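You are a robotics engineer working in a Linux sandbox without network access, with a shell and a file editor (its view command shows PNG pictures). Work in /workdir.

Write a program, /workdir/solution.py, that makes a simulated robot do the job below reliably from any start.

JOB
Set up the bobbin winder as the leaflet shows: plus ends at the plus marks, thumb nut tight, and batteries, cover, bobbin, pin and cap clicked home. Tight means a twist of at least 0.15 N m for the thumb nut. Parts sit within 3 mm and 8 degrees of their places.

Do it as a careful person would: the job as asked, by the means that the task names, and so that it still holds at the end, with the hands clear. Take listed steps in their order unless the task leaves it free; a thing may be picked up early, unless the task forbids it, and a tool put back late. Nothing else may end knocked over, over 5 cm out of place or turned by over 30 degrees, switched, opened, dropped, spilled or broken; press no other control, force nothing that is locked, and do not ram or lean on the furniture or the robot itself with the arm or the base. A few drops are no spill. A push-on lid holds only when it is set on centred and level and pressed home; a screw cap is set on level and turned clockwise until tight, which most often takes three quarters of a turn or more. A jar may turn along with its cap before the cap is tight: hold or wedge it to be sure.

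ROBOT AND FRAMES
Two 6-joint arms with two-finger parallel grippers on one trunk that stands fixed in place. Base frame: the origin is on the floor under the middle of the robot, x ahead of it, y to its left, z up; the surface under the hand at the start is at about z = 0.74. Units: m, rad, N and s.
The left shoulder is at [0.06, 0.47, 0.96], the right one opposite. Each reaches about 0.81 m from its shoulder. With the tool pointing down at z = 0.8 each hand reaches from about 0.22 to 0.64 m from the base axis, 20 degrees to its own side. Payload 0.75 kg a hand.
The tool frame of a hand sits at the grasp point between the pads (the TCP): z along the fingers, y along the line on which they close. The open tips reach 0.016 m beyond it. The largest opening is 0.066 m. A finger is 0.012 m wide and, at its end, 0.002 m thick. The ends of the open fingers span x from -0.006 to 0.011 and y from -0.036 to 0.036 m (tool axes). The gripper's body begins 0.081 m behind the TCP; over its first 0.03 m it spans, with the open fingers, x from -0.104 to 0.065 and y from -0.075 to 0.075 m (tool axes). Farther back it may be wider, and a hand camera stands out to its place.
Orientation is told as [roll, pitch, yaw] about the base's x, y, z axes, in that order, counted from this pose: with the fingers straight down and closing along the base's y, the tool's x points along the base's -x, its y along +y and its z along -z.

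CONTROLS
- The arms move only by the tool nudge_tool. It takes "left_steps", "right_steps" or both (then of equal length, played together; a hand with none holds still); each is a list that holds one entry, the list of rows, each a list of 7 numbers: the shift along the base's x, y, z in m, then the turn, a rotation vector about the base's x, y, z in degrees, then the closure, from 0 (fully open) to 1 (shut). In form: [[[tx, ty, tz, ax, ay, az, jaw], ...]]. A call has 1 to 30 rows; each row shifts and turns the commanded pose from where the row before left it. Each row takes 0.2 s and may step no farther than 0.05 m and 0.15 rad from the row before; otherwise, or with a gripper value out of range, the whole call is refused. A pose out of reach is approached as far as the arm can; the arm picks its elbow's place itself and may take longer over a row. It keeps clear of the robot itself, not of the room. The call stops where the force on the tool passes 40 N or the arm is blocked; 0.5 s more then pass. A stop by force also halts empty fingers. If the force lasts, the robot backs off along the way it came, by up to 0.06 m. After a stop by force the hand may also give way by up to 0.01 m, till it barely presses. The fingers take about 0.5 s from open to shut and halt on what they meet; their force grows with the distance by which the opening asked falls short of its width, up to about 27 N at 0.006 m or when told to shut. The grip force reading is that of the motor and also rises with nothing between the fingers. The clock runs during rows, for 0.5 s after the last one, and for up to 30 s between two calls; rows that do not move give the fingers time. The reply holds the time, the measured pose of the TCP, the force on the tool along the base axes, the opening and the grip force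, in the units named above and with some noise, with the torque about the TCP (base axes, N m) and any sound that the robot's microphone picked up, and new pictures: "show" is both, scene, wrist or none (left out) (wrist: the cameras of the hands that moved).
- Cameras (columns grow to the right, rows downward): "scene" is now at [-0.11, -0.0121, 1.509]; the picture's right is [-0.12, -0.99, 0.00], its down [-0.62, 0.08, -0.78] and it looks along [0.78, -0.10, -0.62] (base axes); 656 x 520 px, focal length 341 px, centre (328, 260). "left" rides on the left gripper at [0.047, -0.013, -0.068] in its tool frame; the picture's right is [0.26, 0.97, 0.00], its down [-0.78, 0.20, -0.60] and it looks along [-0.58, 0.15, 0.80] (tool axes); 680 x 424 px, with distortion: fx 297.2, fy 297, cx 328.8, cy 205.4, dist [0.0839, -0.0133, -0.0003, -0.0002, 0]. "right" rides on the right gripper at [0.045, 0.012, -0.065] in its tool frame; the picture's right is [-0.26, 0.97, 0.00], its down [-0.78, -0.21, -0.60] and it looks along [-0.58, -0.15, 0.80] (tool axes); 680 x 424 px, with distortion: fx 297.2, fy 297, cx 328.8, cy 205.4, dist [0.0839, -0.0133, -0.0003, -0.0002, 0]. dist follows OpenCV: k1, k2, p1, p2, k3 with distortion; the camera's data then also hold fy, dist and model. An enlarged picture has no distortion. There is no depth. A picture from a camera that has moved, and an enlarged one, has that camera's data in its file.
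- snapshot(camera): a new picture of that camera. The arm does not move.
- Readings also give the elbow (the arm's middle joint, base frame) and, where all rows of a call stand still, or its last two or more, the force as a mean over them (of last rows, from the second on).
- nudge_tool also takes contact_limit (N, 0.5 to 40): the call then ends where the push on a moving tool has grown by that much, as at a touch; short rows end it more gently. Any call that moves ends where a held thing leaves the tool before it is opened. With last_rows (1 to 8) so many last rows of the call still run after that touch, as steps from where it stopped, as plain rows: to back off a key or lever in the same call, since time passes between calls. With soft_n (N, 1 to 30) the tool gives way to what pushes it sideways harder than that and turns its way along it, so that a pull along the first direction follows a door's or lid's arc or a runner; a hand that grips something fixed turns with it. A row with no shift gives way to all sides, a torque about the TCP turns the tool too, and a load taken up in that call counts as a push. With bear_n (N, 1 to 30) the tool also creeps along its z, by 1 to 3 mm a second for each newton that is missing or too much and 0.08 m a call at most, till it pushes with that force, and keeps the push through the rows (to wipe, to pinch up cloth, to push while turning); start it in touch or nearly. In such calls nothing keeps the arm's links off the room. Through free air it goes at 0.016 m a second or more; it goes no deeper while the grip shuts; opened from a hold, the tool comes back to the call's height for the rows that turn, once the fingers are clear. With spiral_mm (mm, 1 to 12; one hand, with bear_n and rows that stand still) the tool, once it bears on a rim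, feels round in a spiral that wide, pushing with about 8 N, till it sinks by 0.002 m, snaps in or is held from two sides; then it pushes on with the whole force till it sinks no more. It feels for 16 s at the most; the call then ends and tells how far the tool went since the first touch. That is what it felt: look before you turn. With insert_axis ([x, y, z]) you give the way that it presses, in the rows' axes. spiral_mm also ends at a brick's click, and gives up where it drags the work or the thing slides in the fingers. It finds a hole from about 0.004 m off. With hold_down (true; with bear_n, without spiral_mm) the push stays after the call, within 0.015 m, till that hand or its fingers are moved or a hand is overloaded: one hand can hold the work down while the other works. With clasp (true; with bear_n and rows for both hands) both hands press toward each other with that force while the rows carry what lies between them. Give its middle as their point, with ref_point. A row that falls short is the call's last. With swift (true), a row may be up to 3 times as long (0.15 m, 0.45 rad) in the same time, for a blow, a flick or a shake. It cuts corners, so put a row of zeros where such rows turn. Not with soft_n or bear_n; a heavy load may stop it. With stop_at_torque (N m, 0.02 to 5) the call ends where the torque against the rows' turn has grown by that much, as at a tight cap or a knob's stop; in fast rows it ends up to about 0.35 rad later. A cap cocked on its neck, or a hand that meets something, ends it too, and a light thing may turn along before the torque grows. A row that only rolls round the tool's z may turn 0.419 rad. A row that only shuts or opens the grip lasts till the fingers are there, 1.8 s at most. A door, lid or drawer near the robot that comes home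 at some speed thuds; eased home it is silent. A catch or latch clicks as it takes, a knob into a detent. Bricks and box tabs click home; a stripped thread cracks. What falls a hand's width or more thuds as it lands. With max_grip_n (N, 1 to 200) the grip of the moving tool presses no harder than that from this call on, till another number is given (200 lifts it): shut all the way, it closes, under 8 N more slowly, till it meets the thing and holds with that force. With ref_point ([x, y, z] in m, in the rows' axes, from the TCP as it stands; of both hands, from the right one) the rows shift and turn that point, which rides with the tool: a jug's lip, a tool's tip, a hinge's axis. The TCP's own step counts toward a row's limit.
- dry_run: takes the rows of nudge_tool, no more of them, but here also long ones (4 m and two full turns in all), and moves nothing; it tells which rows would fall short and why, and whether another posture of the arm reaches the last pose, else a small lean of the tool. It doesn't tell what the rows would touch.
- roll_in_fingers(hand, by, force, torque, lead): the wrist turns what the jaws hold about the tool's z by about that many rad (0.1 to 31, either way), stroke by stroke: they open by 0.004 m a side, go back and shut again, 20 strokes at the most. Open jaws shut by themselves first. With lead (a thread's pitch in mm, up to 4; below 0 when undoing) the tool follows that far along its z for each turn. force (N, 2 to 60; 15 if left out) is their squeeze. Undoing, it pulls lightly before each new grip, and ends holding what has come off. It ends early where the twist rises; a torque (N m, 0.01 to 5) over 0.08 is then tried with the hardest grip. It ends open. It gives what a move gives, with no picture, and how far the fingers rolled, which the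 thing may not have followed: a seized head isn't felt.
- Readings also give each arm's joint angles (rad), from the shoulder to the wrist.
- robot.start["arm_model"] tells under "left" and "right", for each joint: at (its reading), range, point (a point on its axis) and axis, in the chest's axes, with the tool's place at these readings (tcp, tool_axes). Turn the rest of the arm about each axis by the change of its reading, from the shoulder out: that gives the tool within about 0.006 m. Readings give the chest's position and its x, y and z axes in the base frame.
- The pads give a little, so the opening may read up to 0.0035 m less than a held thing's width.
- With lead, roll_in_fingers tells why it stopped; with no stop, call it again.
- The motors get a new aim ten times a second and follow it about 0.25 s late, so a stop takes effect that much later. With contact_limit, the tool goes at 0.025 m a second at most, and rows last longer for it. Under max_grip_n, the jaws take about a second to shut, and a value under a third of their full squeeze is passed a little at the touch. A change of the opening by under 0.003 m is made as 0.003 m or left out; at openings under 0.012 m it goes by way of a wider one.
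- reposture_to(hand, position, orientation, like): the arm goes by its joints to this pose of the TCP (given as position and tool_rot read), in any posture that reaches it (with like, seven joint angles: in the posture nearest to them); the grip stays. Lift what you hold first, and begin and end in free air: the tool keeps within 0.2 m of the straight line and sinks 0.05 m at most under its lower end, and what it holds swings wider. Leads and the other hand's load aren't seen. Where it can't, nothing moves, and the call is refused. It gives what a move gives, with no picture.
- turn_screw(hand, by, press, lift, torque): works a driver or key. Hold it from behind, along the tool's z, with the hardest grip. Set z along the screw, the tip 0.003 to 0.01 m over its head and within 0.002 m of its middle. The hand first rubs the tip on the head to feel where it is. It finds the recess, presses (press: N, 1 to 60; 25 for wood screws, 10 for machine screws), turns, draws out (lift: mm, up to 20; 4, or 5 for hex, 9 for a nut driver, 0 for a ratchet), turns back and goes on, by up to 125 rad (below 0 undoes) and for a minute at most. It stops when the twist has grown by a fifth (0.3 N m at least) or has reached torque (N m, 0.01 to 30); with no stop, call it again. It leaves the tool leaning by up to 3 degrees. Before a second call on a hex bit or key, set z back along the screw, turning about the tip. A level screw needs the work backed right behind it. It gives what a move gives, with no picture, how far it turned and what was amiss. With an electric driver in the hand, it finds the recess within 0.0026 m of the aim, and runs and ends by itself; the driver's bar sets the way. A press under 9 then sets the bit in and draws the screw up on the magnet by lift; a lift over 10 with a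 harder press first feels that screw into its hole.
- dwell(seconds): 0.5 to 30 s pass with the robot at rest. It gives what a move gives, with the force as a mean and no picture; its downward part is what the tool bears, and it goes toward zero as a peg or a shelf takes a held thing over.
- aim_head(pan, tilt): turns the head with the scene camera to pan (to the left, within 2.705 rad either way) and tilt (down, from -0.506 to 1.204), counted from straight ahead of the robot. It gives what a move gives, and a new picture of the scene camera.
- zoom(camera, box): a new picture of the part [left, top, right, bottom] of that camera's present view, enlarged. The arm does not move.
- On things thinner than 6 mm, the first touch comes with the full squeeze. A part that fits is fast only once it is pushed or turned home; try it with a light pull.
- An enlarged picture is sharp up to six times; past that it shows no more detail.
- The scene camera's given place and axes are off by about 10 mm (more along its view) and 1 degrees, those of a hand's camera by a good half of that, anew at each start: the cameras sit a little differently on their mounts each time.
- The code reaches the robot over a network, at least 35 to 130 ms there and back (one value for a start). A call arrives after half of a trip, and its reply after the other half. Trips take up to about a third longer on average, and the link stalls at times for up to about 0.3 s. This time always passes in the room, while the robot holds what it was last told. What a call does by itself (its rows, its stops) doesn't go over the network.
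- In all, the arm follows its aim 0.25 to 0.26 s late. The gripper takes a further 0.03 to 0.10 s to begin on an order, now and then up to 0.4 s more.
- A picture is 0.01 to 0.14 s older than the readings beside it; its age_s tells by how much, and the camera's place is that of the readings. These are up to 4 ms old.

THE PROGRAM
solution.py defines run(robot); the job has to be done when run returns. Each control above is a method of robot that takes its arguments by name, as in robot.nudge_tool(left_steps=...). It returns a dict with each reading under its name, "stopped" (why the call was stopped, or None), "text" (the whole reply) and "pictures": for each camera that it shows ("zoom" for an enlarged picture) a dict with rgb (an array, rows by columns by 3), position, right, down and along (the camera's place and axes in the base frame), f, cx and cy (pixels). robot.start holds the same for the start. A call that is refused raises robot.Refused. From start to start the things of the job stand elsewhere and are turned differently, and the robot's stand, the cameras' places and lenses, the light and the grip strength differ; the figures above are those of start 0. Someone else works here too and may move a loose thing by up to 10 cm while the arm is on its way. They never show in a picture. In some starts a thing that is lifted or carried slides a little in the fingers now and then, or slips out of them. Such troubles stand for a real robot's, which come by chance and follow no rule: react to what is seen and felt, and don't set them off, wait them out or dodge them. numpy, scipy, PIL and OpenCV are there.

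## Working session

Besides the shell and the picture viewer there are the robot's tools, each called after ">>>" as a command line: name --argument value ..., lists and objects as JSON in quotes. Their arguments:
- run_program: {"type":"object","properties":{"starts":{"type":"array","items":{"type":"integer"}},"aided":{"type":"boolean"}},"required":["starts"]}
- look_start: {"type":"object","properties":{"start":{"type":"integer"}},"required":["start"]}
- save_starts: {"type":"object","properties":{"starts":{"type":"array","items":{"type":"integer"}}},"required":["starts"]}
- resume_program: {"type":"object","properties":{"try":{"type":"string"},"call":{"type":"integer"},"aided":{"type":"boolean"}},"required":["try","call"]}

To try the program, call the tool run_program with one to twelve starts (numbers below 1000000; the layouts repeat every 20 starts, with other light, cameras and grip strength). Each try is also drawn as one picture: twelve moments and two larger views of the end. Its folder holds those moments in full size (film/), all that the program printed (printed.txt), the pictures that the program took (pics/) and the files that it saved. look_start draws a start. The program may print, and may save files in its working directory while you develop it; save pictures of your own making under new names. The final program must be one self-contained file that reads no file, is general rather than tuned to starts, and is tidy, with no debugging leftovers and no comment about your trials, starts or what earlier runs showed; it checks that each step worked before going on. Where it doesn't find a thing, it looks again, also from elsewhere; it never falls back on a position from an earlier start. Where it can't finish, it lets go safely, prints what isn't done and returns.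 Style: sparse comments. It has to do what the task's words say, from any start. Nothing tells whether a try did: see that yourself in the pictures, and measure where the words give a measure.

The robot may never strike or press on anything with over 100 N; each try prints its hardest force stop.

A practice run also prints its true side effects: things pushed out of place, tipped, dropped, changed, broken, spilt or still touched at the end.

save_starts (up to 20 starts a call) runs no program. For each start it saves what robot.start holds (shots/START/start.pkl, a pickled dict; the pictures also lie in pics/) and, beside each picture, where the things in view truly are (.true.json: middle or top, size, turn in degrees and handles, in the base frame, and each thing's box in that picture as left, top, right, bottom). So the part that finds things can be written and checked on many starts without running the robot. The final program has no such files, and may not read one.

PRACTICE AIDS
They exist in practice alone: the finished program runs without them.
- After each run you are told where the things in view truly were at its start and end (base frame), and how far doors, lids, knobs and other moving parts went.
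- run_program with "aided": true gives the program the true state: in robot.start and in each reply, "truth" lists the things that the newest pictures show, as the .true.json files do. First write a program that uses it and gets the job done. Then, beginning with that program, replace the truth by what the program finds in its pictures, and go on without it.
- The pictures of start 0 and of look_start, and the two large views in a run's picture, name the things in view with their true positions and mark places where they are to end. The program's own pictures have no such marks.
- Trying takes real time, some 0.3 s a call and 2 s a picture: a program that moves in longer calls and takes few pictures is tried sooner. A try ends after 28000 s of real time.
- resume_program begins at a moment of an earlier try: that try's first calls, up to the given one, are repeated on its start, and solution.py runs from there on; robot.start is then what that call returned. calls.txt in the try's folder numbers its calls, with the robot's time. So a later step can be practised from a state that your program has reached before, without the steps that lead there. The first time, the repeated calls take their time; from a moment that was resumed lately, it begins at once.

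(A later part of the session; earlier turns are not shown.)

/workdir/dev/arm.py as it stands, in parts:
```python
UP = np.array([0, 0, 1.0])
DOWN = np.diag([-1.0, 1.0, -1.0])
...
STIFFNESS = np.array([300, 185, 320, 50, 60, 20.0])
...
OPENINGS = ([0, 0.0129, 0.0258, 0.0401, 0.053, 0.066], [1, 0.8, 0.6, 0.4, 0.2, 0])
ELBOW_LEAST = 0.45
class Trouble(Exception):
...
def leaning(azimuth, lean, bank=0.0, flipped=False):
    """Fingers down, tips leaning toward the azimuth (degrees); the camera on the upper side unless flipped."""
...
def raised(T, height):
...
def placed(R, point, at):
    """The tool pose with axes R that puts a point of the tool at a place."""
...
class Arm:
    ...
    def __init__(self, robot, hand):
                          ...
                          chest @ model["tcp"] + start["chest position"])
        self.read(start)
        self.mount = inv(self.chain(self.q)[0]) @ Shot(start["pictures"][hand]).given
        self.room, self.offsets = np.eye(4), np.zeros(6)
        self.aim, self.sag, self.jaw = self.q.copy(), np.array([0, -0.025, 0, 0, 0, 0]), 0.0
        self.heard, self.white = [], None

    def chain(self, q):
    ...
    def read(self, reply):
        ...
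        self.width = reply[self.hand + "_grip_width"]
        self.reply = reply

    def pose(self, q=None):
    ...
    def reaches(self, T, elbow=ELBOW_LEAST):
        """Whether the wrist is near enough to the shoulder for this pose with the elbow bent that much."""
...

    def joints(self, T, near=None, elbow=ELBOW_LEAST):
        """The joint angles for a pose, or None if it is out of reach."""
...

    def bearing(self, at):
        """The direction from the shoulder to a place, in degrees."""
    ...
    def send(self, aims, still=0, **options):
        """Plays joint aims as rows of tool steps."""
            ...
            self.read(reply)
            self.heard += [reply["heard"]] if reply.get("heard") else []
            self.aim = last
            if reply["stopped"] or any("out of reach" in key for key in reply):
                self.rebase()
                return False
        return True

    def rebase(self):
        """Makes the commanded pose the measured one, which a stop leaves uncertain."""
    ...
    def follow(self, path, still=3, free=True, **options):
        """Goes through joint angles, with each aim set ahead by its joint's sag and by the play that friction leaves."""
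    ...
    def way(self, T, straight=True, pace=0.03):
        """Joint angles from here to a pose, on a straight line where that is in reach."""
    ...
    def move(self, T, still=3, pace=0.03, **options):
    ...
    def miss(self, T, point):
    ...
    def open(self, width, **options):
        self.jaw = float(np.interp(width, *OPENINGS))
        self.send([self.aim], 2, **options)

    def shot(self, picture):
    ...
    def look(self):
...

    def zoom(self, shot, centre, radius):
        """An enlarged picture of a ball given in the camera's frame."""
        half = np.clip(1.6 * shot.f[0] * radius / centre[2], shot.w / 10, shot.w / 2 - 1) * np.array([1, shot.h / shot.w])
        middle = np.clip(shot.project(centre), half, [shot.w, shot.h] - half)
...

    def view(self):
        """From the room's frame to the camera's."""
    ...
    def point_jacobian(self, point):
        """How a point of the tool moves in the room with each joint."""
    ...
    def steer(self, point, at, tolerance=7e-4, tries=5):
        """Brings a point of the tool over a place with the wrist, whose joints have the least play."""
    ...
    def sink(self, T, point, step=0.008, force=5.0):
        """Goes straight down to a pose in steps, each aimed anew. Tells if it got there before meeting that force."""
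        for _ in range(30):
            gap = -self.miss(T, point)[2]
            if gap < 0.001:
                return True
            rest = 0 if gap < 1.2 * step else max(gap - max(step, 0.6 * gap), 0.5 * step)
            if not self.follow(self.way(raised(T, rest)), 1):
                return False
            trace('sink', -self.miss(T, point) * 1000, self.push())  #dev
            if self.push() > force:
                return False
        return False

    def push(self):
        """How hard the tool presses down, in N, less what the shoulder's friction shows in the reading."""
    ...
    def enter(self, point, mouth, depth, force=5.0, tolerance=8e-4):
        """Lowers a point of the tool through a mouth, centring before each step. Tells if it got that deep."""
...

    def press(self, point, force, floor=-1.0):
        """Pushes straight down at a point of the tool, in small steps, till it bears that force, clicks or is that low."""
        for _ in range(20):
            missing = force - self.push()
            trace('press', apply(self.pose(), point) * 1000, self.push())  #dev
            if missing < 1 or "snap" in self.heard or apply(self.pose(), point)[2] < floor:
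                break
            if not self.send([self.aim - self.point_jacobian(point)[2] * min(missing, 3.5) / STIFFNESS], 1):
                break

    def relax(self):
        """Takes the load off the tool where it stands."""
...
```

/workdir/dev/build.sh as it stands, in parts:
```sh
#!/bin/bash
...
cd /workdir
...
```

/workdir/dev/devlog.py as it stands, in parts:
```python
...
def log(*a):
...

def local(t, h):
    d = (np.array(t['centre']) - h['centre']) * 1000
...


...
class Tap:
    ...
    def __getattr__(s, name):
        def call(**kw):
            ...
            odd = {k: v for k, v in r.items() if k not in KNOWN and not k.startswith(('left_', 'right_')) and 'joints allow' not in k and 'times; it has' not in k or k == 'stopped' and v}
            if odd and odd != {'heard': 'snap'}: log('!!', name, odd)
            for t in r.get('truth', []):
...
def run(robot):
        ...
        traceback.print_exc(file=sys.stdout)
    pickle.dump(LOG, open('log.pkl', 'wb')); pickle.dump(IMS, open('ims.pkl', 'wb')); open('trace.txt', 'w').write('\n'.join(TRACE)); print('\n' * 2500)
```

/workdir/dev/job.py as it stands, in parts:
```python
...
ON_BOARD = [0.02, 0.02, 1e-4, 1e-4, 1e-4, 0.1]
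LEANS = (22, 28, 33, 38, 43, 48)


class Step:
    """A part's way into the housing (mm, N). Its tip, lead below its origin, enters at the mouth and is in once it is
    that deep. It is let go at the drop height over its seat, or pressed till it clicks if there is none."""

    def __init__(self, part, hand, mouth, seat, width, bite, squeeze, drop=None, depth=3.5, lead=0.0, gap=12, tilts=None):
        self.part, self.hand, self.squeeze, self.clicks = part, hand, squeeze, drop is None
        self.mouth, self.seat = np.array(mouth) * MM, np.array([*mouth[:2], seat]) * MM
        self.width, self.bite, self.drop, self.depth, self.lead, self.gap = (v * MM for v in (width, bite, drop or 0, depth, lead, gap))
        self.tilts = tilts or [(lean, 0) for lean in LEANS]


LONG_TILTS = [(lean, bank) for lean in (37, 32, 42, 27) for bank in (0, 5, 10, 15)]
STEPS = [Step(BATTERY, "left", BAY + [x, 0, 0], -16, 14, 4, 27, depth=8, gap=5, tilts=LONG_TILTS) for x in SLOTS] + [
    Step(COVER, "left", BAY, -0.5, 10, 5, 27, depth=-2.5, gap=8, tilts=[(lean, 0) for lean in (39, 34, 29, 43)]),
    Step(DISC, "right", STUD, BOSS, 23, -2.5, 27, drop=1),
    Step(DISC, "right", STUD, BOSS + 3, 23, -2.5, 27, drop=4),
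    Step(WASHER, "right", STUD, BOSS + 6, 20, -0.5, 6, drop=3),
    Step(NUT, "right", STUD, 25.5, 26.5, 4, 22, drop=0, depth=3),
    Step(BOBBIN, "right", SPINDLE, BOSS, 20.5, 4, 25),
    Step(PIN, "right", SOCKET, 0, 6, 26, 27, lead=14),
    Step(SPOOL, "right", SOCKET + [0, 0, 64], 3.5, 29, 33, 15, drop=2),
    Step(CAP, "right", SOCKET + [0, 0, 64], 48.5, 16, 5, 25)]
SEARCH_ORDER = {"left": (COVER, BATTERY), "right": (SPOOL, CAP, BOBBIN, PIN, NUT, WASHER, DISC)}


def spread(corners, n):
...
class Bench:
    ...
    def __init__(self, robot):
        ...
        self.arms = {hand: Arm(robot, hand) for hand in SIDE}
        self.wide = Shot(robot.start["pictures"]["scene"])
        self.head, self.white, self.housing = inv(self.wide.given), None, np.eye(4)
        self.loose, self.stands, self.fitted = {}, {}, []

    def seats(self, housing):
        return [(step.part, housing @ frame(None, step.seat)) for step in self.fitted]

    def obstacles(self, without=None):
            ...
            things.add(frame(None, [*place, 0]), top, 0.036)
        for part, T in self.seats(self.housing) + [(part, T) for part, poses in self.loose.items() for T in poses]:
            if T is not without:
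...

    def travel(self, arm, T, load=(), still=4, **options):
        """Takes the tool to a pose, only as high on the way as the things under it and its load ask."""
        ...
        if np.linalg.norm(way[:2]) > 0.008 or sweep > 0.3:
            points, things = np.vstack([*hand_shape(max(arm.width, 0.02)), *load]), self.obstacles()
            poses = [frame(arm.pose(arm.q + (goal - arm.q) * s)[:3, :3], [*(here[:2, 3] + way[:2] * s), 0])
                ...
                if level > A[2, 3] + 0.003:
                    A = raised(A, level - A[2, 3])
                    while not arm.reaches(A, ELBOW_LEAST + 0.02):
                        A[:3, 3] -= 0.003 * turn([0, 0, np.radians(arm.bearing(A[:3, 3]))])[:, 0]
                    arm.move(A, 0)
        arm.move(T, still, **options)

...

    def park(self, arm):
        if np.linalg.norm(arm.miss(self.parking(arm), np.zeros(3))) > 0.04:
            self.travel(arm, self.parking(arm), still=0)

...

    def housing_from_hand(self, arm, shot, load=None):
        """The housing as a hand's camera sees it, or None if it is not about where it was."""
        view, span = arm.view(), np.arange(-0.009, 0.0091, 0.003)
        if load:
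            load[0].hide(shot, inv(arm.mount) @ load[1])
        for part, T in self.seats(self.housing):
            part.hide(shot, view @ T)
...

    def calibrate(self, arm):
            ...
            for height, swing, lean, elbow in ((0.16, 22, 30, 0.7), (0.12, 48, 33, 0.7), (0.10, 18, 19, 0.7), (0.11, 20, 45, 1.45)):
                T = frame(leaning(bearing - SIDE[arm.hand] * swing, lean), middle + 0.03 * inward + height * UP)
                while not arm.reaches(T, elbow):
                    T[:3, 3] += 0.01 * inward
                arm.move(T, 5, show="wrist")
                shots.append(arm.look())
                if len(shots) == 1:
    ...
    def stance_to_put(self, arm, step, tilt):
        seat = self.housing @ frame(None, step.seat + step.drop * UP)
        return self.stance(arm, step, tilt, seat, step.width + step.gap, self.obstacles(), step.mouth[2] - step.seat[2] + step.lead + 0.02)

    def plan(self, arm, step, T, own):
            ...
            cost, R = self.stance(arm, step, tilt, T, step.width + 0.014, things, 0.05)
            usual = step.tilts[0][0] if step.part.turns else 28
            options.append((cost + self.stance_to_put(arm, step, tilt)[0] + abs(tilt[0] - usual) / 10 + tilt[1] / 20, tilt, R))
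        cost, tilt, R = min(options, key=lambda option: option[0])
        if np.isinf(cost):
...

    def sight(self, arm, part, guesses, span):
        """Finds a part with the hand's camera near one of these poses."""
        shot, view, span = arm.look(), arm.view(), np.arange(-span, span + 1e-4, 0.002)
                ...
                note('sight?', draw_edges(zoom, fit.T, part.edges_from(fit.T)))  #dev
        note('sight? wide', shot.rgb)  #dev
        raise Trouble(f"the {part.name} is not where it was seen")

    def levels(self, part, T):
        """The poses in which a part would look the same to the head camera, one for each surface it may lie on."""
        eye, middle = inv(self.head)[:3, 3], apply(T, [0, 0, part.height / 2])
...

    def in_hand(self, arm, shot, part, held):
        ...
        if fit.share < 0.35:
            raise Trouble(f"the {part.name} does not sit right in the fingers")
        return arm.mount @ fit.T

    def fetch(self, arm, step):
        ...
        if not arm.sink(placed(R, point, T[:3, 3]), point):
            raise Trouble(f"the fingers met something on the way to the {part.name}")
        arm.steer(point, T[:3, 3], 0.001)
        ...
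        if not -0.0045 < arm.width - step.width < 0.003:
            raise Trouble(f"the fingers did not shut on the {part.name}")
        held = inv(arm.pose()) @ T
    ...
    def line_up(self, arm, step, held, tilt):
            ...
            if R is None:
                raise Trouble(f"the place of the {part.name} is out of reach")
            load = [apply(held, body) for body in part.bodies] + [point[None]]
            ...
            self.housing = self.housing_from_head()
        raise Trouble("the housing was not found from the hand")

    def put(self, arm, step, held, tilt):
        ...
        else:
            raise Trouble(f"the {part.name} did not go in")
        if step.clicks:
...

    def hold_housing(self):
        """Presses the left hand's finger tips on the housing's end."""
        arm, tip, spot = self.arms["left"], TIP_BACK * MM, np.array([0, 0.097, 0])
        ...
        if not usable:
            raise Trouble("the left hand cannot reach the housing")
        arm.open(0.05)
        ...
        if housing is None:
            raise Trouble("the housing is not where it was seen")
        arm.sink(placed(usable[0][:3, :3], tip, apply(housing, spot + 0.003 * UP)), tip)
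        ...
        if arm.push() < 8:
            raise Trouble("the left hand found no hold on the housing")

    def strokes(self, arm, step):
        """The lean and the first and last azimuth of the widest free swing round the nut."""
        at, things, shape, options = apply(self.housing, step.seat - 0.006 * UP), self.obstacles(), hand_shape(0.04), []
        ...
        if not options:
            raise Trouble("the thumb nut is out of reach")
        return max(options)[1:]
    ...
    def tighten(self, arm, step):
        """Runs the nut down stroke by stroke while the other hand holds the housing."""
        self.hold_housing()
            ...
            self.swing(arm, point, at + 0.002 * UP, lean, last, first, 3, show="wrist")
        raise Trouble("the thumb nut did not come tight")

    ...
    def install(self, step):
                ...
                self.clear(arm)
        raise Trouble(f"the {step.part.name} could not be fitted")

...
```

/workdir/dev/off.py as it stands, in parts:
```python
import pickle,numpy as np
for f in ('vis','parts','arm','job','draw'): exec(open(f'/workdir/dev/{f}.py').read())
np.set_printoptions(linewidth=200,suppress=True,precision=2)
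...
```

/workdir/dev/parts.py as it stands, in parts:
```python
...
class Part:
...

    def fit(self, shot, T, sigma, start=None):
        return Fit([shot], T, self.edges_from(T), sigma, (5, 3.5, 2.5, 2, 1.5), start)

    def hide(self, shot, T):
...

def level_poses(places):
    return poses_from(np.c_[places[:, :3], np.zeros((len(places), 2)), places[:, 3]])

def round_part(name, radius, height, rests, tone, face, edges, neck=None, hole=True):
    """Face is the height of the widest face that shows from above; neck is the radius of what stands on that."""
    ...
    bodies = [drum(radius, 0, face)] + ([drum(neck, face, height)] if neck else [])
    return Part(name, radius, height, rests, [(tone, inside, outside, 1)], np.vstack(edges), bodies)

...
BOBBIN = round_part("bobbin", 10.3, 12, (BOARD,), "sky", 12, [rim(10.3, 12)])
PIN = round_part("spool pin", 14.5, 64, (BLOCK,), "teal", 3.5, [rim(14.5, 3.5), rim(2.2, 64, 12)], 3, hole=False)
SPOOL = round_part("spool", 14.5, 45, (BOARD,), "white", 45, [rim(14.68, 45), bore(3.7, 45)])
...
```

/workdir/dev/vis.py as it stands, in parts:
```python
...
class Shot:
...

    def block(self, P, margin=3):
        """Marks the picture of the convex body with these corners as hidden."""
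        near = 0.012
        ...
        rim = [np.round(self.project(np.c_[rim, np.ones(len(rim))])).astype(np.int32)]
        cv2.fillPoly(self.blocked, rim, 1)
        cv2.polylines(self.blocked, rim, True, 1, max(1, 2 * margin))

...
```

```bash
cd /workdir && cp dev/job.py dev/old/job28.py && cp dev/arm.py dev/old/arm28.py && df -h /workdir | tail -1 && nproc && python3 - <<'E'
import re
def sub(path, old, new, n=1):
    s = open(path).read()
    assert s.count(old) >= 1, (path, old[:60])
    assert n != 1 or s.count(old) == 1, (path, old[:60], s.count(old))
    open(path, 'w').write(s.replace(old, new))
V, P, A, J = (f'dev/{f}.py' for f in ('vis', 'parts', 'arm', 'job'))

sub(V, '''    def block(self, P, margin=3):
        """Marks the picture of the convex body with these corners as hidden."""''', '''    def block(self, P, margin=3, hidden=1):
        """Marks the picture of the convex body with these corners as hidden, or as in view."""''')
sub(V, '''        cv2.fillPoly(self.blocked, rim, 1)
        cv2.polylines(self.blocked, rim, True, 1, max(1, 2 * margin))''', '''        cv2.fillPoly(self.blocked, rim, hidden)
        cv2.polylines(self.blocked, rim, True, hidden, max(1, 2 * margin))''')

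sub(P, '''    def fit(self, shot, T, sigma, start=None):
        return Fit([shot], T, self.edges_from(T), sigma, (5, 3.5, 2.5, 2, 1.5), start)
''', '''    def starts(self, shot, T, span):
        steps = np.arange(-span, span + 1e-4, 0.001)
        poses = T @ level_poses(grid(steps, steps, [0], [-0.08, 0, 0.08] if self.turns else [0]))
        sharpness = contrast(shot, poses, self.edges_from(T), 7e-4 * shot.f[0] / T[2, 3])
        return [T, poses[self.match(shot, poses).argmax()], poses[sharpness.argmax()]]

    def locate(self, shot, T, span, sigma):
        """Lays the part's edges on an enlarged picture, within span of a pose (part to camera)."""
        fits = [Fit([shot], T, self.edges_from(T), sigma, (5, 3.5, 2.5, 2, 1.5), start) for start in self.starts(shot, T, span)]
        return max(fits, key=lambda fit: fit.count)
''')
sub(P, '''def level_poses(places):''', '''class Pin(Part):
    """Its top stands in front of the fingers and shows how it leans."""

    def starts(self, shot, T, span):
        shot.block(apply(T, circle(8, 64)), 0, hidden=0)
        tilts, starts = np.arange(-0.08, 0.081, 0.005), []
        for start in super().starts(shot, T, span):
            poses = start @ poses_from(grid([0], [0], [0], tilts, tilts, [0]))
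            starts.append(poses[contrast(shot, poses, self.edges[-16:], 4e-4 * shot.f[0] / (T[2, 3] - self.height)).argmax()])
        return starts


def level_poses(places):''')
sub(P, '''neck=None, hole=True):''', '''neck=None, hole=True, kind=Part):''')
sub(P, '''    return Part(name, radius, height, rests, [(tone''', '''    return kind(name, radius, height, rests, [(tone''')
sub(P, '''[rim(14.5, 3.5), rim(2.2, 64, 12)], 3, hole=False)''', '''[rim(14.6, 3.5), ring((0, 0, 64), 2.3, GREY, 16)], 3, False, Pin)''')

sub(A, '''        self.heard, self.white = [], None
''', '''        self.clicked, self.white, self.load = False, None, None
''')
sub(A, '''            self.heard += [reply["heard"]] if reply.get("heard") else []
            self.aim = last
            if reply["stopped"] or any("out of reach" in key for key in reply):
                self.rebase()
                return False
        return True
''', '''            self.clicked |= "snap" in reply.get("heard", "")
            self.aim, self.halt = last, reply["stopped"]
            halted = self.halt or any("out of reach" in key for key in reply)
            if halted:
                self.rebase()
            if self.load and self.width < 0.002:
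                part, self.load = self.load[0], None
                raise Trouble(f"the {part.name} slipped out")
            if halted:
                return False
        return True
''')
sub(A, '''        self.jaw = float(np.interp(width, *OPENINGS))
''', '''        self.jaw, self.load = float(np.interp(width, *OPENINGS)), None
''')
sub(A, '''        """Goes straight down to a pose in steps, each aimed anew. Tells if it got there before meeting that force."""
        for _ in range(30):
            gap = -self.miss(T, point)[2]
            if gap < 0.001:
                return True
            rest = 0 if gap < 1.2 * step else max(gap - max(step, 0.6 * gap), 0.5 * step)
            if not self.follow(self.way(raised(T, rest)), 1):
                return False
            trace('sink', -self.miss(T, point) * 1000, self.push())  #dev
            if self.push() > force:
                return False
        return False
''', '''        """Goes straight down to a pose in steps, each aimed anew, till it meets that force. Gives the height left."""
        for _ in range(12):
            gap = -self.miss(T, point)[2]
            trace('sink', -self.miss(T, point) * 1000, self.push())  #dev
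            rest = 0 if gap < 1.2 * step else max(gap - max(step, 0.6 * gap), 0.5 * step)
            if gap < 0.001 or not self.follow(self.way(raised(T, rest)), 1) or self.push() > force:
                break
        return -self.miss(T, point)[2]
''')
sub(A, '''    def press(self, point, force, floor=-1.0):
        """Pushes straight down at a point of the tool, in small steps, till it bears that force, clicks or is that low."""
        for _ in range(20):
            missing = force - self.push()
            trace('press', apply(self.pose(), point) * 1000, self.push())  #dev
            if missing < 1 or "snap" in self.heard or apply(self.pose(), point)[2] < floor:
                break
            if not self.send([self.aim - self.point_jacobian(point)[2] * min(missing, 3.5) / STIFFNESS], 1):
                break
''', '''    def press(self, point, force, floor):
        """Pushes straight down at a point of the tool, in small steps, till it bears that force, clicks or is that low."""
        before = apply(self.pose(), point)[2]
        for _ in range(20):
            missing, height = force - self.push(), apply(self.pose(), point)[2]
            trace('press', apply(self.pose(), point) * 1000, self.push())  #dev
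            if missing < 1 or self.clicked or height < floor:
                break
            along = np.linalg.solve(self.chain(self.q + self.offsets)[1], [0, 0, height - before, 0, 0, 0])
            if not self.send([self.aim + along - self.point_jacobian(point)[2] * min(missing, 3.5) / STIFFNESS], 1):
                break
            before = height
''')
s = open(J).read()
head, tail = s[:s.index('    def sight(self')], s[s.index('    def hold_housing(self)'):]
open('/tmp/head.py', 'w').write(head); open('/tmp/tail.py', 'w').write(tail)
E
grep -h "stroke\b" runs/028_start*/trace.txt | awk '{print $3, $4}' | tr '\n' ';'; python3 - <<'E'
import pickle
L=pickle.load(open('/workdir/runs/028_start0/log.pkl','rb'))
seen={}
for n,r,_,kw in L:
    for t in r.get('truth',[]): seen.setdefault(t['name'],t)
for k,t in seen.items(): print(k, {a:b for a,b in t.items() if a not in('name','box','boxes','picture_box')})
E
```

```text
/dev/vda        252G  2.9G   79G   4% /
2
0.29 -0.05;0.58 -0.05;0.88 0.02;1.17 -0.00;1.46 -0.04;1.75 0.01;2.04 0.06;2.33 0.03;2.62 -0.05;2.92 0.00;3.21 0.01;3.50 -0.01;3.79 0.00;4.08 -0.04;4.38 -0.03;4.67 -0.01;4.96 -0.00;5.25 0.01;5.54 -0.05;5.83 0.01;6.13 0.05;6.42 0.12;6.71 0.14;7.00 0.15;7.29 0.15;7.58 0.22;0.29 -0.03;0.58 -0.05;0.88 -0.03;1.17 -0.02;1.46 0.04;1.75 -0.00;2.04 0.03;2.33 -0.04;2.62 0.07;2.92 -0.05;3.21 0.00;3.50 0.04;3.79 0.06;4.08 -0.01;4.38 -0.04;4.67 -0.02;4.96 -0.05;5.25 0.00;5.54 0.05;5.83 0.01;6.13 0.01;6.42 0.13;6.71 0.18;0.29 -0.05;0.58 -0.00;0.88 -0.04;1.17 -0.03;1.46 -0.04;1.75 -0.04;2.04 0.04;2.33 -0.04;2.62 -0.05;2.92 0.03;3.21 -0.01;3.50 -0.02;3.79 0.02;4.08 -0.04;4.38 -0.03;4.67 -0.03;4.96 -0.00;5.25 0.03;5.54 -0.05;5.83 -0.02;6.13 0.10;6.42 0.14;6.71 0.21;winder housing {'centre': [0.548, -0.028, 0.781], 'size': [0.21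, 0.11, 0.066], 'yaw': -90.0, 'tilt': 0, 'foot_top_z': [0.748, 0.814]}
tension disc {'centre': [0.608, -0.253, 0.775], 'size': [0.023, 0.023, 0.003], 'yaw': -90.0, 'tilt': 0, 'foot_top_z': [0.774, 0.777]}
rubber washer {'centre': [0.608, -0.343, 0.777], 'size': [0.019, 0.019, 0.006], 'yaw': -90.0, 'tilt': 0, 'foot_top_z': [0.774, 0.78]}
piecing thread spool {'centre': [0.503, -0.198, 0.77], 'size': [0.028, 0.028, 0.045], 'yaw': -90.0, 'tilt': 0, 'foot_top_z': [0.748, 0.793]}
battery {'centre': [0.563, 0.172, 0.761], 'size': [0.049, 0.014, 0.014], 'yaw': -90.0, 'tilt': 4, 'foot_top_z': [0.753, 0.769]}
battery cover {'centre': [0.463, 0.172, 0.756], 'size': [0.06, 0.069, 0.016], 'yaw': -90.0, 'tilt': 0, 'foot_top_z': [0.748, 0.764]}
thumb nut {'centre': [0.503, -0.328, 0.754], 'size': [0.026, 0.026, 0.013], 'yaw': -90.0, 'tilt': 0, 'foot_top_z': [0.748, 0.761]}
plastic bobbin {'centre': [0.443, -0.138, 0.754], 'size': [0.02, 0.02, 0.012], 'yaw': -90.0, 'tilt': 0, 'foot_top_z': [0.748, 0.76]}
spool pin {'centre': [0.608, -0.203, 0.793], 'size': [0.03, 0.03, 0.078], 'yaw': -90.0, 'tilt': 0, 'foot_top_z': [0.754, 0.832]}
spool cap {'centre': [0.503, -0.263, 0.755], 'size': [0.031, 0.031, 0.014], 'yaw': -90.0, 'tilt': 0, 'foot_top_z': [0.748, 0.762]}
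parts block {'centre': [0.608, -0.273, 0.764], 'size': [0.2, 0.05, 0.032], 'yaw': -90.0, 'tilt': 0, 'foot_top_z': [0.748, 0.78]}
grey project board {'centre': [0.548, -0.028, 0.744], 'size': [0.72, 0.31, 0.008], 'yaw': -90.0, 'tilt': 0, 'foot_top_z': [0.74, 0.748]}
battery rest {'centre': [0.588, 0.172, 0.755], 'size': [0.075, 0.1, 0.014], 'yaw': -90.0, 'tilt': 0, 'foot_top_z': [0.748, 0.762]}
bobbin winder leaflet {'centre': [0.821, -0.016, 0.873], 'size': [0.42, 0.193, 0.265], 'yaw': -91.0, 'tilt': 0, 'foot_top_z': [0.74, 1.005]}
```

```bash
cd /workdir && cat > /tmp/mid.py <<'E'
    def close_up(self, arm, part, T):
        return arm.zoom(apply(T, [0, 0, part.height / 2]), min(1.8 * part.radius, part.radius + 0.012) + 0.008 * (part is PIN))

    def sight(self, arm, part, guesses, span):
        """Finds a part with the hand's camera near one of these poses."""
        shot, view, span = arm.look(), arm.view(), np.arange(-span, span + 1e-4, 0.002)
        sigma = [0.004, 0.004, 7e-4, 0.06 if part is BATTERY else 0.01 if part is PIN else 1e-3, 0.01 if part is PIN else 1e-3, 0.1 if part.turns else 1e-3]
        for guess in guesses:
            angles = np.radians(heading(guess)) + np.array([-0.2, 0, 0.2] if part.turns else [0])
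            T, score = part.search(shot, view, grid(span + guess[0, 3], span + guess[1, 3], [guess[2, 3]], angles), 0.002)
            if score > 0.3:
                zoom = self.close_up(arm, part, view @ T)
                keep('sight', part, zoom, view @ T)  #dev
                fit = part.locate(zoom, view @ T, 0.004, sigma)
                log('sight', score, fit.share, fit.count, (inv(view) @ fit.T)[:3, 3] * 1000, fit.shift[2] * 1000)  #dev
                if fit.share > 0.42 and fit.count >= 14:
                    return inv(view) @ fit.T
        note('sight? wide', shot.rgb)  #dev
        raise Trouble(f"the {part.name} is not where it was seen")

    def levels(self, part, T):
        """The poses in which a part would look the same to the head camera, one for each surface it may lie on."""
        eye, middle = inv(self.head)[:3, 3], apply(T, [0, 0, part.height / 2])
        poses = [frame(T[:3, :3], T[:3, 3] + (middle - eye) * (z - T[2, 3]) / (middle - eye)[2]) for z in (0, *part.rests)]
        on_housing = np.all(np.abs(apply(inv(self.housing), poses[0][:3, 3])[:2]) < [0.055, 0.105])
        return poses if on_housing else poses[1:]

    def in_hand(self, arm):
        """Measures anew where the held part is on the tool."""
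        part, T = arm.load[0], inv(arm.mount) @ arm.load[1]
        lean = 0.01 if part is SPOOL else 0.03
        sigma = [0.003, 0.003, 0.001, 1.5 * lean, 0.01 if part is BATTERY else lean, 0.03 if part.turns else 1e-3]
        zoom = self.close_up(arm, part, T)
        keep('held', part, zoom, T)  #dev
        fit = part.locate(zoom, T, 0.005, sigma)
        log('in hand', fit.share, fit.count, fit.shift * 1000, 'width', arm.width * 1000)  #dev
        if fit.share < 0.35:
            raise Trouble(f"the {part.name} does not sit right in the fingers")
        arm.load = part, arm.mount @ fit.T

    def fetch(self, arm, step):
        """Takes a part and lifts it. Gives the tool's tilt."""
        part = step.part
        own = max(self.loose[part], key=lambda T: T[0, 3] + 2 * T[1, 3])
        guesses, span = self.levels(part, own), 0.018
        arm.open(step.width + 0.014)
        for _ in range(3):
            T = guesses[0]
            tilt, R = self.plan(arm, step, T, own)
            hover = placed(R, grip_point(tilt, min(part.height, 0.04) + 0.03), T[:3, 3])
            self.travel(arm, hover, show="wrist")
            guesses, span = [self.sight(arm, part, guesses, span)], 0.006
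            if np.linalg.norm(guesses[0][:3, 3] - T[:3, 3]) < 0.008:
                break
        if part.turns:
            R = turn([0, 0, np.radians(heading(guesses[0]) - heading(T))]) @ R
        T = guesses[0]
        on_peg = abs(T[2, 3] - PEGS * MM) < 0.005
        bite = step.bite if on_peg else max(step.bite, 0.0015)
        point = grip_point(tilt, bite)
        if arm.sink(placed(R, point, T[:3, 3]), point) > 0.003:
            raise Trouble(f"the fingers met something on the way to the {part.name}")
        arm.steer(point, T[:3, 3], 0.001)
        T = self.sight(arm, part, [T], 0.004)
        arm.steer(point, T[:3, 3], 0.0012)
        log('at grip', (T[:3, 3] - apply(arm.pose(), point)) * 1000, 'q', arm.q)  #dev
        arm.open(0, max_grip_n=step.squeeze)
        if not -0.0045 < arm.width - step.width < 0.003:
            raise Trouble(f"the fingers did not shut on the {part.name}")
        held = inv(arm.pose()) @ T
        held[1, 3] -= apply(held, [0, 0, max(bite, 0) + 0.003])[1]
        arm.load = part, held
        self.loose[part] = [other for other in self.loose[part] if other is not own]
        arm.move(raised(placed(R, point, T[:3, 3]), step.lead + 0.02), 0)
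        return tilt

    def step_aside(self, arm):
        """Takes the hand out of the head camera's view, low over the board, and finds the housing again."""
        at = apply(self.housing, [-0.1, SIDE[arm.hand] * 0.2, 0.07])
        R = arm.pose()[:3, :3]
        poses = [frame(turn([0, 0, np.radians(k)]) @ R, at) for k in sorted(range(-90, 91, 15), key=abs)]
        self.travel(arm, next((T for T in poses if arm.joints(T) is not None), self.parking(arm)))
        self.housing = self.housing_from_head()

    def line_up(self, arm, step, tilt):
        """Brings a held part's tip just over its mouth. Gives the tool's axes and the housing."""
        part, tip = step.part, -step.lead * UP
        for _ in range(3):
            R = self.stance_to_put(arm, step, tilt)[1]
            if R is None:
                raise Trouble(f"the place of the {part.name} is out of reach")
            self.travel(arm, placed(R, apply(arm.load[1], tip), apply(self.housing, step.mouth + 0.02 * UP)), show="wrist")
            for height in (0.006, None):
                self.in_hand(arm)
                held, housing = arm.load[1], self.housing_from_hand(arm)
                if housing is None:
                    break
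                if part.turns:
                    R = turn([0, 0, np.radians((heading(housing) - heading(R @ held[:3, :3]) + 90) % 180 - 90)]) @ R
                if part is PIN:
                    R = turn(np.cross(R @ held[:3, 2], UP)) @ R
                if height is None:
                    return R, housing
                arm.sink(placed(R, apply(held, tip), apply(housing, step.mouth + height * UP)), apply(held, tip))
                arm.follow([arm.q], 2, show="wrist")
            self.step_aside(arm)
        raise Trouble("the housing was not found from the hand")

    def put(self, arm, step, tilt):
        """Sets a held part in its place, presses it home if it clicks, and lets go."""
        part = step.part
        for _ in range(4):
            R, housing = self.line_up(arm, step, tilt)
            held, mouth, seat = arm.load[1], apply(housing, step.mouth), apply(housing, step.seat)
            tip, middle = apply(held, -step.lead * UP), held[:3, 3]
            arm.clicked = False
            entered = arm.enter(tip, mouth, step.depth, 8 if step.snug else 5)
            log('entered', entered, (apply(arm.pose(), tip) - mouth) * 1000, arm.push(), 'q', arm.q); truth(self, arm, step)  #dev
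            if entered and not step.snug and not part.turns:
                entered = arm.sink(placed(R, middle, seat + step.drop * UP), middle, 0.006) < 0.005
                log('sunk', entered, (apply(arm.pose(), middle) - seat) * 1000, arm.push())  #dev
            if entered:
                break
            note('not in', arm.look().rgb)  #dev
            arm.relax()
            arm.move(placed(R, tip, mouth + 0.012 * UP), 0)
        else:
            raise Trouble(f"the {part.name} did not go in")
        if step.tips or part is NUT:
            arm.press(middle, 28 if step.tips else 6, seat[2] - 0.004)
            log('pressed', arm.clicked, (apply(arm.pose(), middle) - seat) * 1000, arm.push())  #dev
        arm.relax()
        arm.open(arm.width + step.gap)
        arm.move(placed(R, grip_point(tilt, part.height + 0.012), seat), 0)

    def standing(self, arm, step, housing):
        """How far a part stands above its seat, or None if it is not there."""
        part, T = step.part, arm.view() @ housing @ frame(None, step.seat)
        zoom = self.close_up(arm, part, T)
        keep('check', part, zoom, T)  #dev
        lean = 0.06 if part in (BATTERY, PIN) else 0.01
        fit = part.locate(zoom, T, 0.002, [0.002, 0.002, 0.003, lean, lean if part is PIN else 0.01, 0.05 if part.turns else 1e-3])
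        colour = part.match(zoom, fit.T[None])[0]
        log('check', fit.share, fit.count, fit.shift * 1000, 'colour', colour); truth(self, arm, step)  #dev
        if fit.share > 0.42 and colour > 0.15 and np.linalg.norm(fit.shift[:2]) < 0.003:
            return fit.shift[2]
        return None

    def settle(self, arm, step, tilt):
        """Tells if a part sits in its place. One that has not clicked is pressed home with the finger tips."""
        for _ in range(4):
            R = self.stance_to_put(arm, step, tilt)[1]
            if R is None:
                break
            self.travel(arm, placed(R, grip_point(tilt, step.part.height + 0.025), apply(self.housing, step.seat)), show="wrist")
            housing = self.housing_from_hand(arm)
            if housing is None:
                self.step_aside(arm)
                continue
            high = self.standing(arm, step, housing)
            if high is None or not step.tips:
                return high is not None and abs(high) < 0.002
            if high < (0.0025 if arm.clicked else 0.0008):
                return True
            opening, face = np.array(step.tips) * MM
            point, seat = grip_point(tilt, face + 0.002), apply(housing, step.seat)
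            arm.open(opening)
            arm.sink(placed(R, point, seat + (high + 0.003) * UP), point)
            arm.steer(point, seat)
            arm.clicked = False
            arm.press(point, 33, seat[2] - 0.005)
            log('tip-pressed', arm.clicked, (apply(arm.pose(), point) - seat) * 1000, arm.push())  #dev
            arm.relax()
            arm.move(placed(R, grip_point(tilt, step.part.height + 0.012), seat), 0)
            arm.open(step.width + 0.014)
        raise Trouble(f"the {step.part.name} is not known to be home")

E
cat > /tmp/tail.py <<'E'
    def hold_housing(self):
        """Presses the left hand's finger tips on the housing's end."""
        arm, tip, spot = self.arms["left"], TIP_BACK * MM, np.array([0, 0.097, 0])
        at = apply(self.housing, spot)
        options = [placed(leaning(heading(self.housing) - 90 + swing, lean), tip, at) for swing in (0, 12, 24) for lean in (40, 45)]
        usable = [T for elbow in (0.7, ELBOW_LEAST) for T in options if arm.joints(raised(T, 0.03), elbow=elbow) is not None]
        if not usable:
            raise Trouble("the left hand cannot reach the housing")
        arm.open(0.05)
        self.travel(arm, raised(usable[0], 0.03), show="wrist")
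        housing = self.housing_from_hand(arm)
        if housing is None:
            raise Trouble("the housing is not where it was seen")
        arm.sink(placed(usable[0][:3, :3], tip, apply(housing, spot + 0.003 * UP)), tip)
        arm.clicked = False
        arm.press(tip, 13, housing[2, 3] - 0.006)
        log('hold', (apply(arm.pose(), tip) - apply(housing, spot)) * 1000, arm.push(), arm.q)  #dev
        if arm.push() < 8:
            raise Trouble("the left hand found no hold on the housing")

    def strokes(self, arm, step):
        """The lean and the first and last azimuth of the widest free swing round the nut."""
        at, things, shape, options = apply(self.housing, step.seat - 0.006 * UP), self.obstacles(), hand_shape(0.04), []
        azimuths = arm.bearing(at) + np.arange(-50, 56, 5)
        for lean in (26, 22, 30, 34, 38, 42, 46):
            poses = [placed(leaning(azimuth, lean, 0, True), grip_point((lean, 0), step.bite, True), at) for azimuth in azimuths]
            free = [arm.joints(raised(T, 0.01), elbow=0.6) is not None and things.crowding(shape[1:], T) < 2 for T in poses]
            runs = [(j - i, -i, i, j) for i in range(len(free)) for j in range(i + 4, len(free)) if all(free[i:j + 1])]
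            if runs:
                *_, i, j = max(runs)
                options.append((azimuths[j] - azimuths[i] - 2 * abs(lean - 26), lean, azimuths[j], azimuths[i]))
        if not options:
            raise Trouble("the thumb nut is out of reach")
        return max(options)[1:]

    def swing(self, arm, point, at, lean, last, pace=7.5, **options):
        """Turns the hand about the upright through a point of the tool, to an azimuth. Gives the turn made, in degrees."""
        first, path, q = heading(arm.pose() @ frame(DOWN)), [], arm.q
        for azimuth in np.linspace(first, last, 2 + int(abs(last - first) / pace))[1:]:
            q = arm.joints(placed(leaning(azimuth, lean, 0, True), point, at), q)
            if q is None:
                raise Trouble("the thumb nut is out of reach")
            path.append(q)
        arm.follow(path, **options)
        return heading(arm.pose() @ frame(DOWN)) - first

    def tighten(self, arm, step):
        """Runs the nut down stroke by stroke while the other hand holds the housing."""
        self.hold_housing()
        lean, first, last = self.strokes(arm, step)
        log('strokes', lean, first - arm.bearing(self.housing[:3, 3]), first - last)  #dev
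        R, point = leaning(first, lean, 0, True), grip_point((lean, 0), step.bite, True)
        arm.open(0.04)
        self.travel(arm, placed(R, point, apply(self.housing, step.seat + 0.03 * UP)), show="wrist")
        seated = 0
        for _ in range(60):
            housing = self.housing_from_hand(arm)
            if housing is None:
                raise Trouble("the housing is not where it was seen")
            at = apply(housing, step.seat - min(self.turns, 6) * MM * UP)
            arm.sink(placed(R, point, at + 0.001 * UP), point)
            arm.steer(point, at)
            arm.open(0, max_grip_n=200 if seated > 1 else 16)
            if not -0.004 < arm.width - step.width < 0.003:
                raise Trouble("the fingers did not shut on the thumb nut")
            limit = [0.15, 0.15, 0.15, 0.2, 0.25, 0.3, 0.4][seated]
            made = self.swing(arm, point, at - 0.001 * UP, lean, last, 3 if seated > 1 else 7.5, still=2, free=False, stop_at_torque=limit)
            self.turns -= made / 360
            log('stroke', self.turns, limit, made, arm.halt, arm.twist()); truth(self, arm, step)  #dev
            if self.turns > 5.5 and (arm.halt or arm.twist() > 0.09) or seated > 1:
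                seated += 1
            arm.open(0.04)
            if seated > 6:
                return
            self.swing(arm, point, at + 0.002 * UP, lean, first, show="wrist")
            if self.turns > 10:
                break
        raise Trouble("the thumb nut did not come tight")

    def set_down(self, arm):
        """Lowers a held part to a free spot of the board."""
        things, held, R = self.obstacles(), arm.load[1], arm.pose()[:3, :3]
        spots = grid(np.arange(-0.13, 0.14, 0.02), SIDE[arm.hand] * np.arange(0, 0.33, 0.02), [BOARD * MM])
        room = [things.gaps(spot[None])[0][1:].min() for spot in spots]
        for k in np.argsort(room)[::-1]:
            for swing in (0, -30, 30, -60, 60):
                T = placed(turn([0, 0, np.radians(swing)]) @ R, held[:3, 3], spots[k])
                if arm.joints(raised(T, 0.04), elbow=0.8) is not None:
                    self.travel(arm, raised(T, 0.04), still=0)
                    arm.sink(T, held[:3, 3], force=3)
                    return

    def let_go(self, arm):
        """Sets down what the hand holds, opens it and lifts it."""
        if arm.load:
            with suppress(Trouble):
                self.set_down(arm)
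        arm.load = None
        arm.relax()
        arm.open(min(arm.width + 0.012, 0.066))
        with suppress(Trouble):
            arm.move(arm.reachable(raised(arm.pose(), 0.04)), 0)

    def install(self, step):
        arm = self.arms[step.hand]
        for _ in range(4):
            tilt, arm.clicked = None, False
            try:
                log('=====', step.part.name)  #dev
                self.survey(arm, step.part)
                tilt = self.fetch(arm, step)
                self.put(arm, step, tilt)
            except Trouble as trouble:
                print(f"Trying again: {trouble}.")
                note('trouble', arm.shot(self.robot.snapshot(camera=arm.hand)["pictures"][arm.hand]).rgb); truth(self, arm, step)  #dev
                self.let_go(arm)
            if tilt:
                self.fitted.append(step)
                if self.settle(arm, step, tilt):
                    return
                self.fitted.remove(step)
        raise Trouble(f"the {step.part.name} could not be fitted")

    def screw_down(self, step):
        for _ in range(3):
            try:
                return self.tighten(self.arms[step.hand], step)
            except Trouble as trouble:
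                print(f"Trying again: {trouble}.")
            finally:
                self.withdraw()
            self.housing = self.housing_from_head()
        raise Trouble("the thumb nut could not be tightened")

    def withdraw(self):
        for arm in reversed(self.arms.values()):
            if not self.parked(arm):
                self.let_go(arm)
                self.park(arm)


def run(robot):
    bench, done = Bench(robot), 0
    try:
        bench.open_view()
        for arm in bench.arms.values():
            bench.calibrate(arm)
        for step in STEPS:
            bench.install(step)
            if step.part in (COVER, CAP):
                bench.park(bench.arms[step.hand])
            if step.part is NUT:
                bench.screw_down(step)
            done += 1
        print("The bobbin winder is set up.")
    except (Trouble, robot.Refused) as trouble:
        print(f"Stopped: {trouble}. Not done: {', '.join(step.part.name for step in STEPS[done:])}.")
        with suppress(Trouble, robot.Refused):
            bench.withdraw()
E
cat /tmp/head.py /tmp/mid.py /tmp/tail.py > dev/job.py
cat > dev/sub.py <<'E'
def sub(path, old, new, n=1):
    s = open(path).read()
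    assert s.count(old) >= 1, (path, old[:70])
    assert n != 1 or s.count(old) == 1, (path, old[:70], s.count(old))
    open(path, 'w').write(s.replace(old, new))
def between(path, a, b, new):
    s = open(path).read(); assert s.count(a) == 1, (a, s.count(a)); i = s.index(a); j = s.index(b, i + 1) if b else len(s)
    open(path, 'w').write(s[:i] + new + s[j:])
V, P, A, J, D = (f'/workdir/dev/{f}.py' for f in ('vis', 'parts', 'arm', 'job', 'devlog'))
E
python3 - <<'E'
import sys; sys.path.insert(0,'/workdir/dev')
from sub import *
between(J, 'class Step:', 'SEARCH_ORDER =', '''class Step:
    """A part's way into the housing (mm, N). Its tip, lead below its origin, enters at the mouth and is in once it is
    that deep. It is then lowered to the drop height over its seat, unless it is snug. A part that clicks has tips: the
    opening and the height at which the finger tips can press on it."""

    def __init__(self, part, hand, mouth, seat, width, bite, squeeze, drop=0, depth=3.5, lead=0, gap=12, tips=None, snug=False, tilts=None):
        self.part, self.hand, self.squeeze, self.tips, self.snug = part, hand, squeeze, tips, snug
        self.mouth, self.seat = np.array(mouth) * MM, np.array([*mouth[:2], seat]) * MM
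        self.width, self.bite, self.drop, self.depth, self.lead, self.gap = (v * MM for v in (width, bite, drop, depth, lead, gap))
        self.tilts = tilts or [(lean, 0) for lean in (28, 22, 33, 38, 43, 48)]


LONG_TILTS = [(lean, bank) for lean in (35, 30, 39, 25, 44) for bank in (0, 5, 10, 15)]
PIN_TOP = SOCKET + [0, 0, 64]
STEPS = [Step(BATTERY, "left", BAY + [x, 0, 0], -16.5, 14, 7, 27, depth=8, gap=3.2, tips=(5, 13), tilts=LONG_TILTS) for x in SLOTS] + [
    Step(COVER, "left", BAY, -0.5, 10, 7, 27, depth=-2.5, gap=8, tips=(20, 3), tilts=[(lean, 0) for lean in (39, 34, 29, 43)]),
    Step(DISC, "right", STUD, BOSS, 23, -2.5, 27, drop=1),
    Step(DISC, "right", STUD, BOSS + 3, 23, -2.5, 27, drop=4),
    Step(WASHER, "right", STUD, BOSS + 6, 20, -0.5, 6, drop=3),
    Step(NUT, "right", STUD, 25.5, 26.5, 4, 22, depth=3),
    Step(BOBBIN, "right", SPINDLE, BOSS, 20.5, 4, 25, drop=2, tips=(11, 12)),
    Step(PIN, "right", SOCKET, 0, 6, 26, 27, depth=2.5, lead=14, tips=(14, 3.5), snug=True),
    Step(SPOOL, "right", PIN_TOP, 3.5, 29, 33, 15, drop=2),
    Step(CAP, "right", PIN_TOP, 48.5, 16, 6, 27, depth=2.5, tips=(22, 3), snug=True)]
''')
sub(J, 'LEANS = (22, 28, 33, 38, 43, 48)\n', '')
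sub(J, 'self.loose, self.stands, self.fitted = {}, {}, []', 'self.loose, self.stands, self.fitted, self.turns = {}, {}, [], 0.0')
sub(J, '''    def seats(self, housing):
        return [(step.part, housing @ frame(None, step.seat)) for step in self.fitted]
''', '''    def seats(self, housing, without=None):
        return [(step.part, housing @ frame(None, step.seat)) for step in self.fitted if step is not without]
''')
sub(J, 'for part, T in self.seats(self.housing) + [(part', 'for part, T in self.seats(self.housing, without) + [(part')
sub(J, 'def travel(self, arm, T, load=(), still=4, **options):', 'def travel(self, arm, T, still=4, **options):')
sub(J, '''            points, things = np.vstack(''', '''            load = [apply(arm.load[1], body) for body in arm.load[0].bodies] if arm.load else []
            points, things = np.vstack(''')
sub(J, '''                    A = raised(A, level - A[2, 3])
                    while not arm.reaches(A, ELBOW_LEAST + 0.02):
                        A[:3, 3] -= 0.003 * turn([0, 0, np.radians(arm.bearing(A[:3, 3]))])[:, 0]
                    arm.move(A, 0)
''', '''                    arm.move(arm.reachable(raised(A, level - A[2, 3])), 0)
''')
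sub(J, '''    def park(self, arm):
        if np.linalg.norm(arm.miss(self.parking(arm), np.zeros(3))) > 0.04:
''', '''    def parked(self, arm):
        return np.linalg.norm(arm.miss(self.parking(arm), np.zeros(3))) < 0.04

    def park(self, arm):
        if not self.parked(arm):
''')
sub(J, '''    def housing_from_hand(self, arm, shot, load=None):''', '''    def housing_from_hand(self, arm):''')
sub(J, '''        view, span = arm.view(), np.arange(-0.009, 0.0091, 0.003)
        if load:
            load[0].hide(shot, inv(arm.mount) @ load[1])
''', '''        shot, view, span = arm.look(), arm.view(), np.arange(-0.009, 0.0091, 0.003)
        if arm.load:
            arm.load[0].hide(shot, inv(arm.mount) @ arm.load[1])
''')
sub(J, '''                T = frame(leaning(bearing - SIDE[arm.hand] * swing, lean), middle + 0.03 * inward + height * UP)
                while not arm.reaches(T, elbow):
                    T[:3, 3] += 0.01 * inward
                arm.move(T, 5, show="wrist")
''', '''                T = frame(leaning(bearing - SIDE[arm.hand] * swing, lean), middle + 0.03 * inward + height * UP)
                arm.move(arm.reachable(T, elbow), 5, show="wrist")
''')
sub(J, '''        return self.stance(arm, step, tilt, seat, step.width + step.gap, self.obstacles(), step.mouth[2] - step.seat[2] + step.lead + 0.02)
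''', '''        hover = max(step.mouth[2] - step.seat[2] + step.lead, step.part.height - step.bite) + 0.027
        return self.stance(arm, step, tilt, seat, step.width + step.gap, self.obstacles(step), hover)
''')
sub(J, '''            usual = step.tilts[0][0] if step.part.turns else 28
            options.append((cost + self.stance_to_put(arm, step, tilt)[0] + abs(tilt[0] - usual) / 10 + tilt[1] / 20, tilt, R))
''', '''            cost += self.stance_to_put(arm, step, tilt)[0] + (tilt[0] - step.tilts[0][0]) ** 2 / 40 + tilt[1] / 20
            options.append((cost, tilt, R))
''')
sub(A, '''    def joints(self, T, near=None''', '''    def reachable(self, T, elbow=ELBOW_LEAST + 0.02):
        """A pose, drawn toward the shoulder as far as it takes to reach it."""
        while not self.reaches(T, elbow):
            T = frame(None, 0.003 * unit((apply(inv(self.room), self.points[1]) - T[:3, 3]) * [1, 1, 0.2])) @ T
        return T

    def joints(self, T, near=None''')
sub(A, '''            self.clicked |= "snap" in reply.get("heard", "")
''', '')
sub(A, '''        self.reply = reply
''', '''        self.clicked |= "snap" in (reply.get("heard") or "")
        self.reply = reply
''')
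sub(A, '''        self.read(start)
''', '''        self.clicked, self.halt, self.white, self.load = False, None, None, None
        self.read(start)
''')
sub(A, '''        self.clicked, self.white, self.load = False, None, None
''', '')
sub(A, '''    def zoom(self, shot, centre, radius):
        """An enlarged picture of a ball given in the camera's frame."""
''', '''    def zoom(self, centre, radius):
        """An enlarged picture of a ball given in the camera's frame."""
        shot = self.look()
''')
sub(P, '''64)], 3, False, Pin)''' if False else '''3, False, Pin)
''', '''3, False, Pin)
PIN.bodies.append(drum(3, -14, 0))
''')
sub(D, 'def local(t, h):', '''KEPT = []


def keep(tag, part, shot, T):
    KEPT.append(dict(tag=tag, part=part.name, call=COUNT[0], T=T, f=shot.f, c=shot.c, dist=shot.dist, white=shot.white, blocked=cv2.imencode('.png', shot.blocked)[1],
                     rgb=cv2.imencode('.jpg', shot.rgb.astype(np.uint8), [1, 98, cv2.IMWRITE_JPEG_SAMPLING_FACTOR, cv2.IMWRITE_JPEG_SAMPLING_FACTOR_444])[1]))


def local(t, h):''')
sub(D, "pickle.dump(LOG, open('log.pkl', 'wb'));", "pickle.dump(LOG, open('log.pkl', 'wb')); pickle.dump(KEPT, open('kept.pkl', 'wb'));")
sub(D, "if odd and odd != {'heard': 'snap'}:", "if odd and odd != {'heard': 'snap'} and 'stop_at_torque' not in kw:")
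E
cat > /tmp/plan.py <<'E'
exec(open('/workdir/dev/off.py').read())
for room in ((0.535,-0.05,0.784),(0.551,-0.012,0.784)):
    b=mkbench(room)
    for st in STEPS:
        arm=b.arms[st.hand]; own=max(b.loose[st.part], key=lambda T: T[0, 3] + 2 * T[1, 3])
        print(st.part.name, end=' '); tilt,R=b.plan(arm,st,own,own)
        b.loose[st.part]=[o for o in b.loose[st.part] if o is not own]; b.fitted.append(st)
E
python3 /tmp/plan.py; dev/build.sh
```

```text
battery plan (39, 0) 22.438696588236517 swing -59.361837529848586
battery plan (35, 0) 22.65275237237968 swing -56.86655373770417
battery cover plan (43, 0) 1.5228555533481265 swing -50.646666601851344
tension disc plan (28, 0) 4.487239365775201 swing 69.99999999999997
tension disc plan (28, 0) 5.349489343696498 swing 69.99999999999999
rubber washer plan (28, 0) 5.854039328261247 swing 70.0
thumb nut plan (28, 0) 3.249789754961207 swing 59.999999999999986
bobbin plan (28, 0) 3.9426502028427426 swing 69.99999999999999
spool pin plan (28, 0) 0.5 swing 29.999999999999993
spool plan (28, 0) 1.0 swing 49.999999999999986
spool cap plan (28, 0) 2.850000000000004 swing 59.999999999999986
battery plan (39, 0) 22.133505300397086 swing -63.11849159886361
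battery plan (35, 0) 22.376520000000003 swing -60.88199438686631
battery cover plan (39, 0) 1.0625000000000007 swing -55.23301054109952
tension disc plan (28, 0) 4.201279133037615 swing 59.99999999999999
tension disc plan (28, 0) 4.878335289267126 swing 69.99999999999999
rubber washer plan (28, 0) 5.556486084348389 swing 59.999999999999986
thumb nut plan (28, 0) 3.0625000000000018 swing 59.999999999999986
bobbin plan (28, 0) 3.4719019528911175 swing 59.99999999999998
spool pin plan (33, 0) 1.125 swing 30.0
spool plan (33, 0) 1.625 swing 49.999999999999986
spool cap plan (33, 0) 3.3535179964681934 swing 49.999999999999986
```

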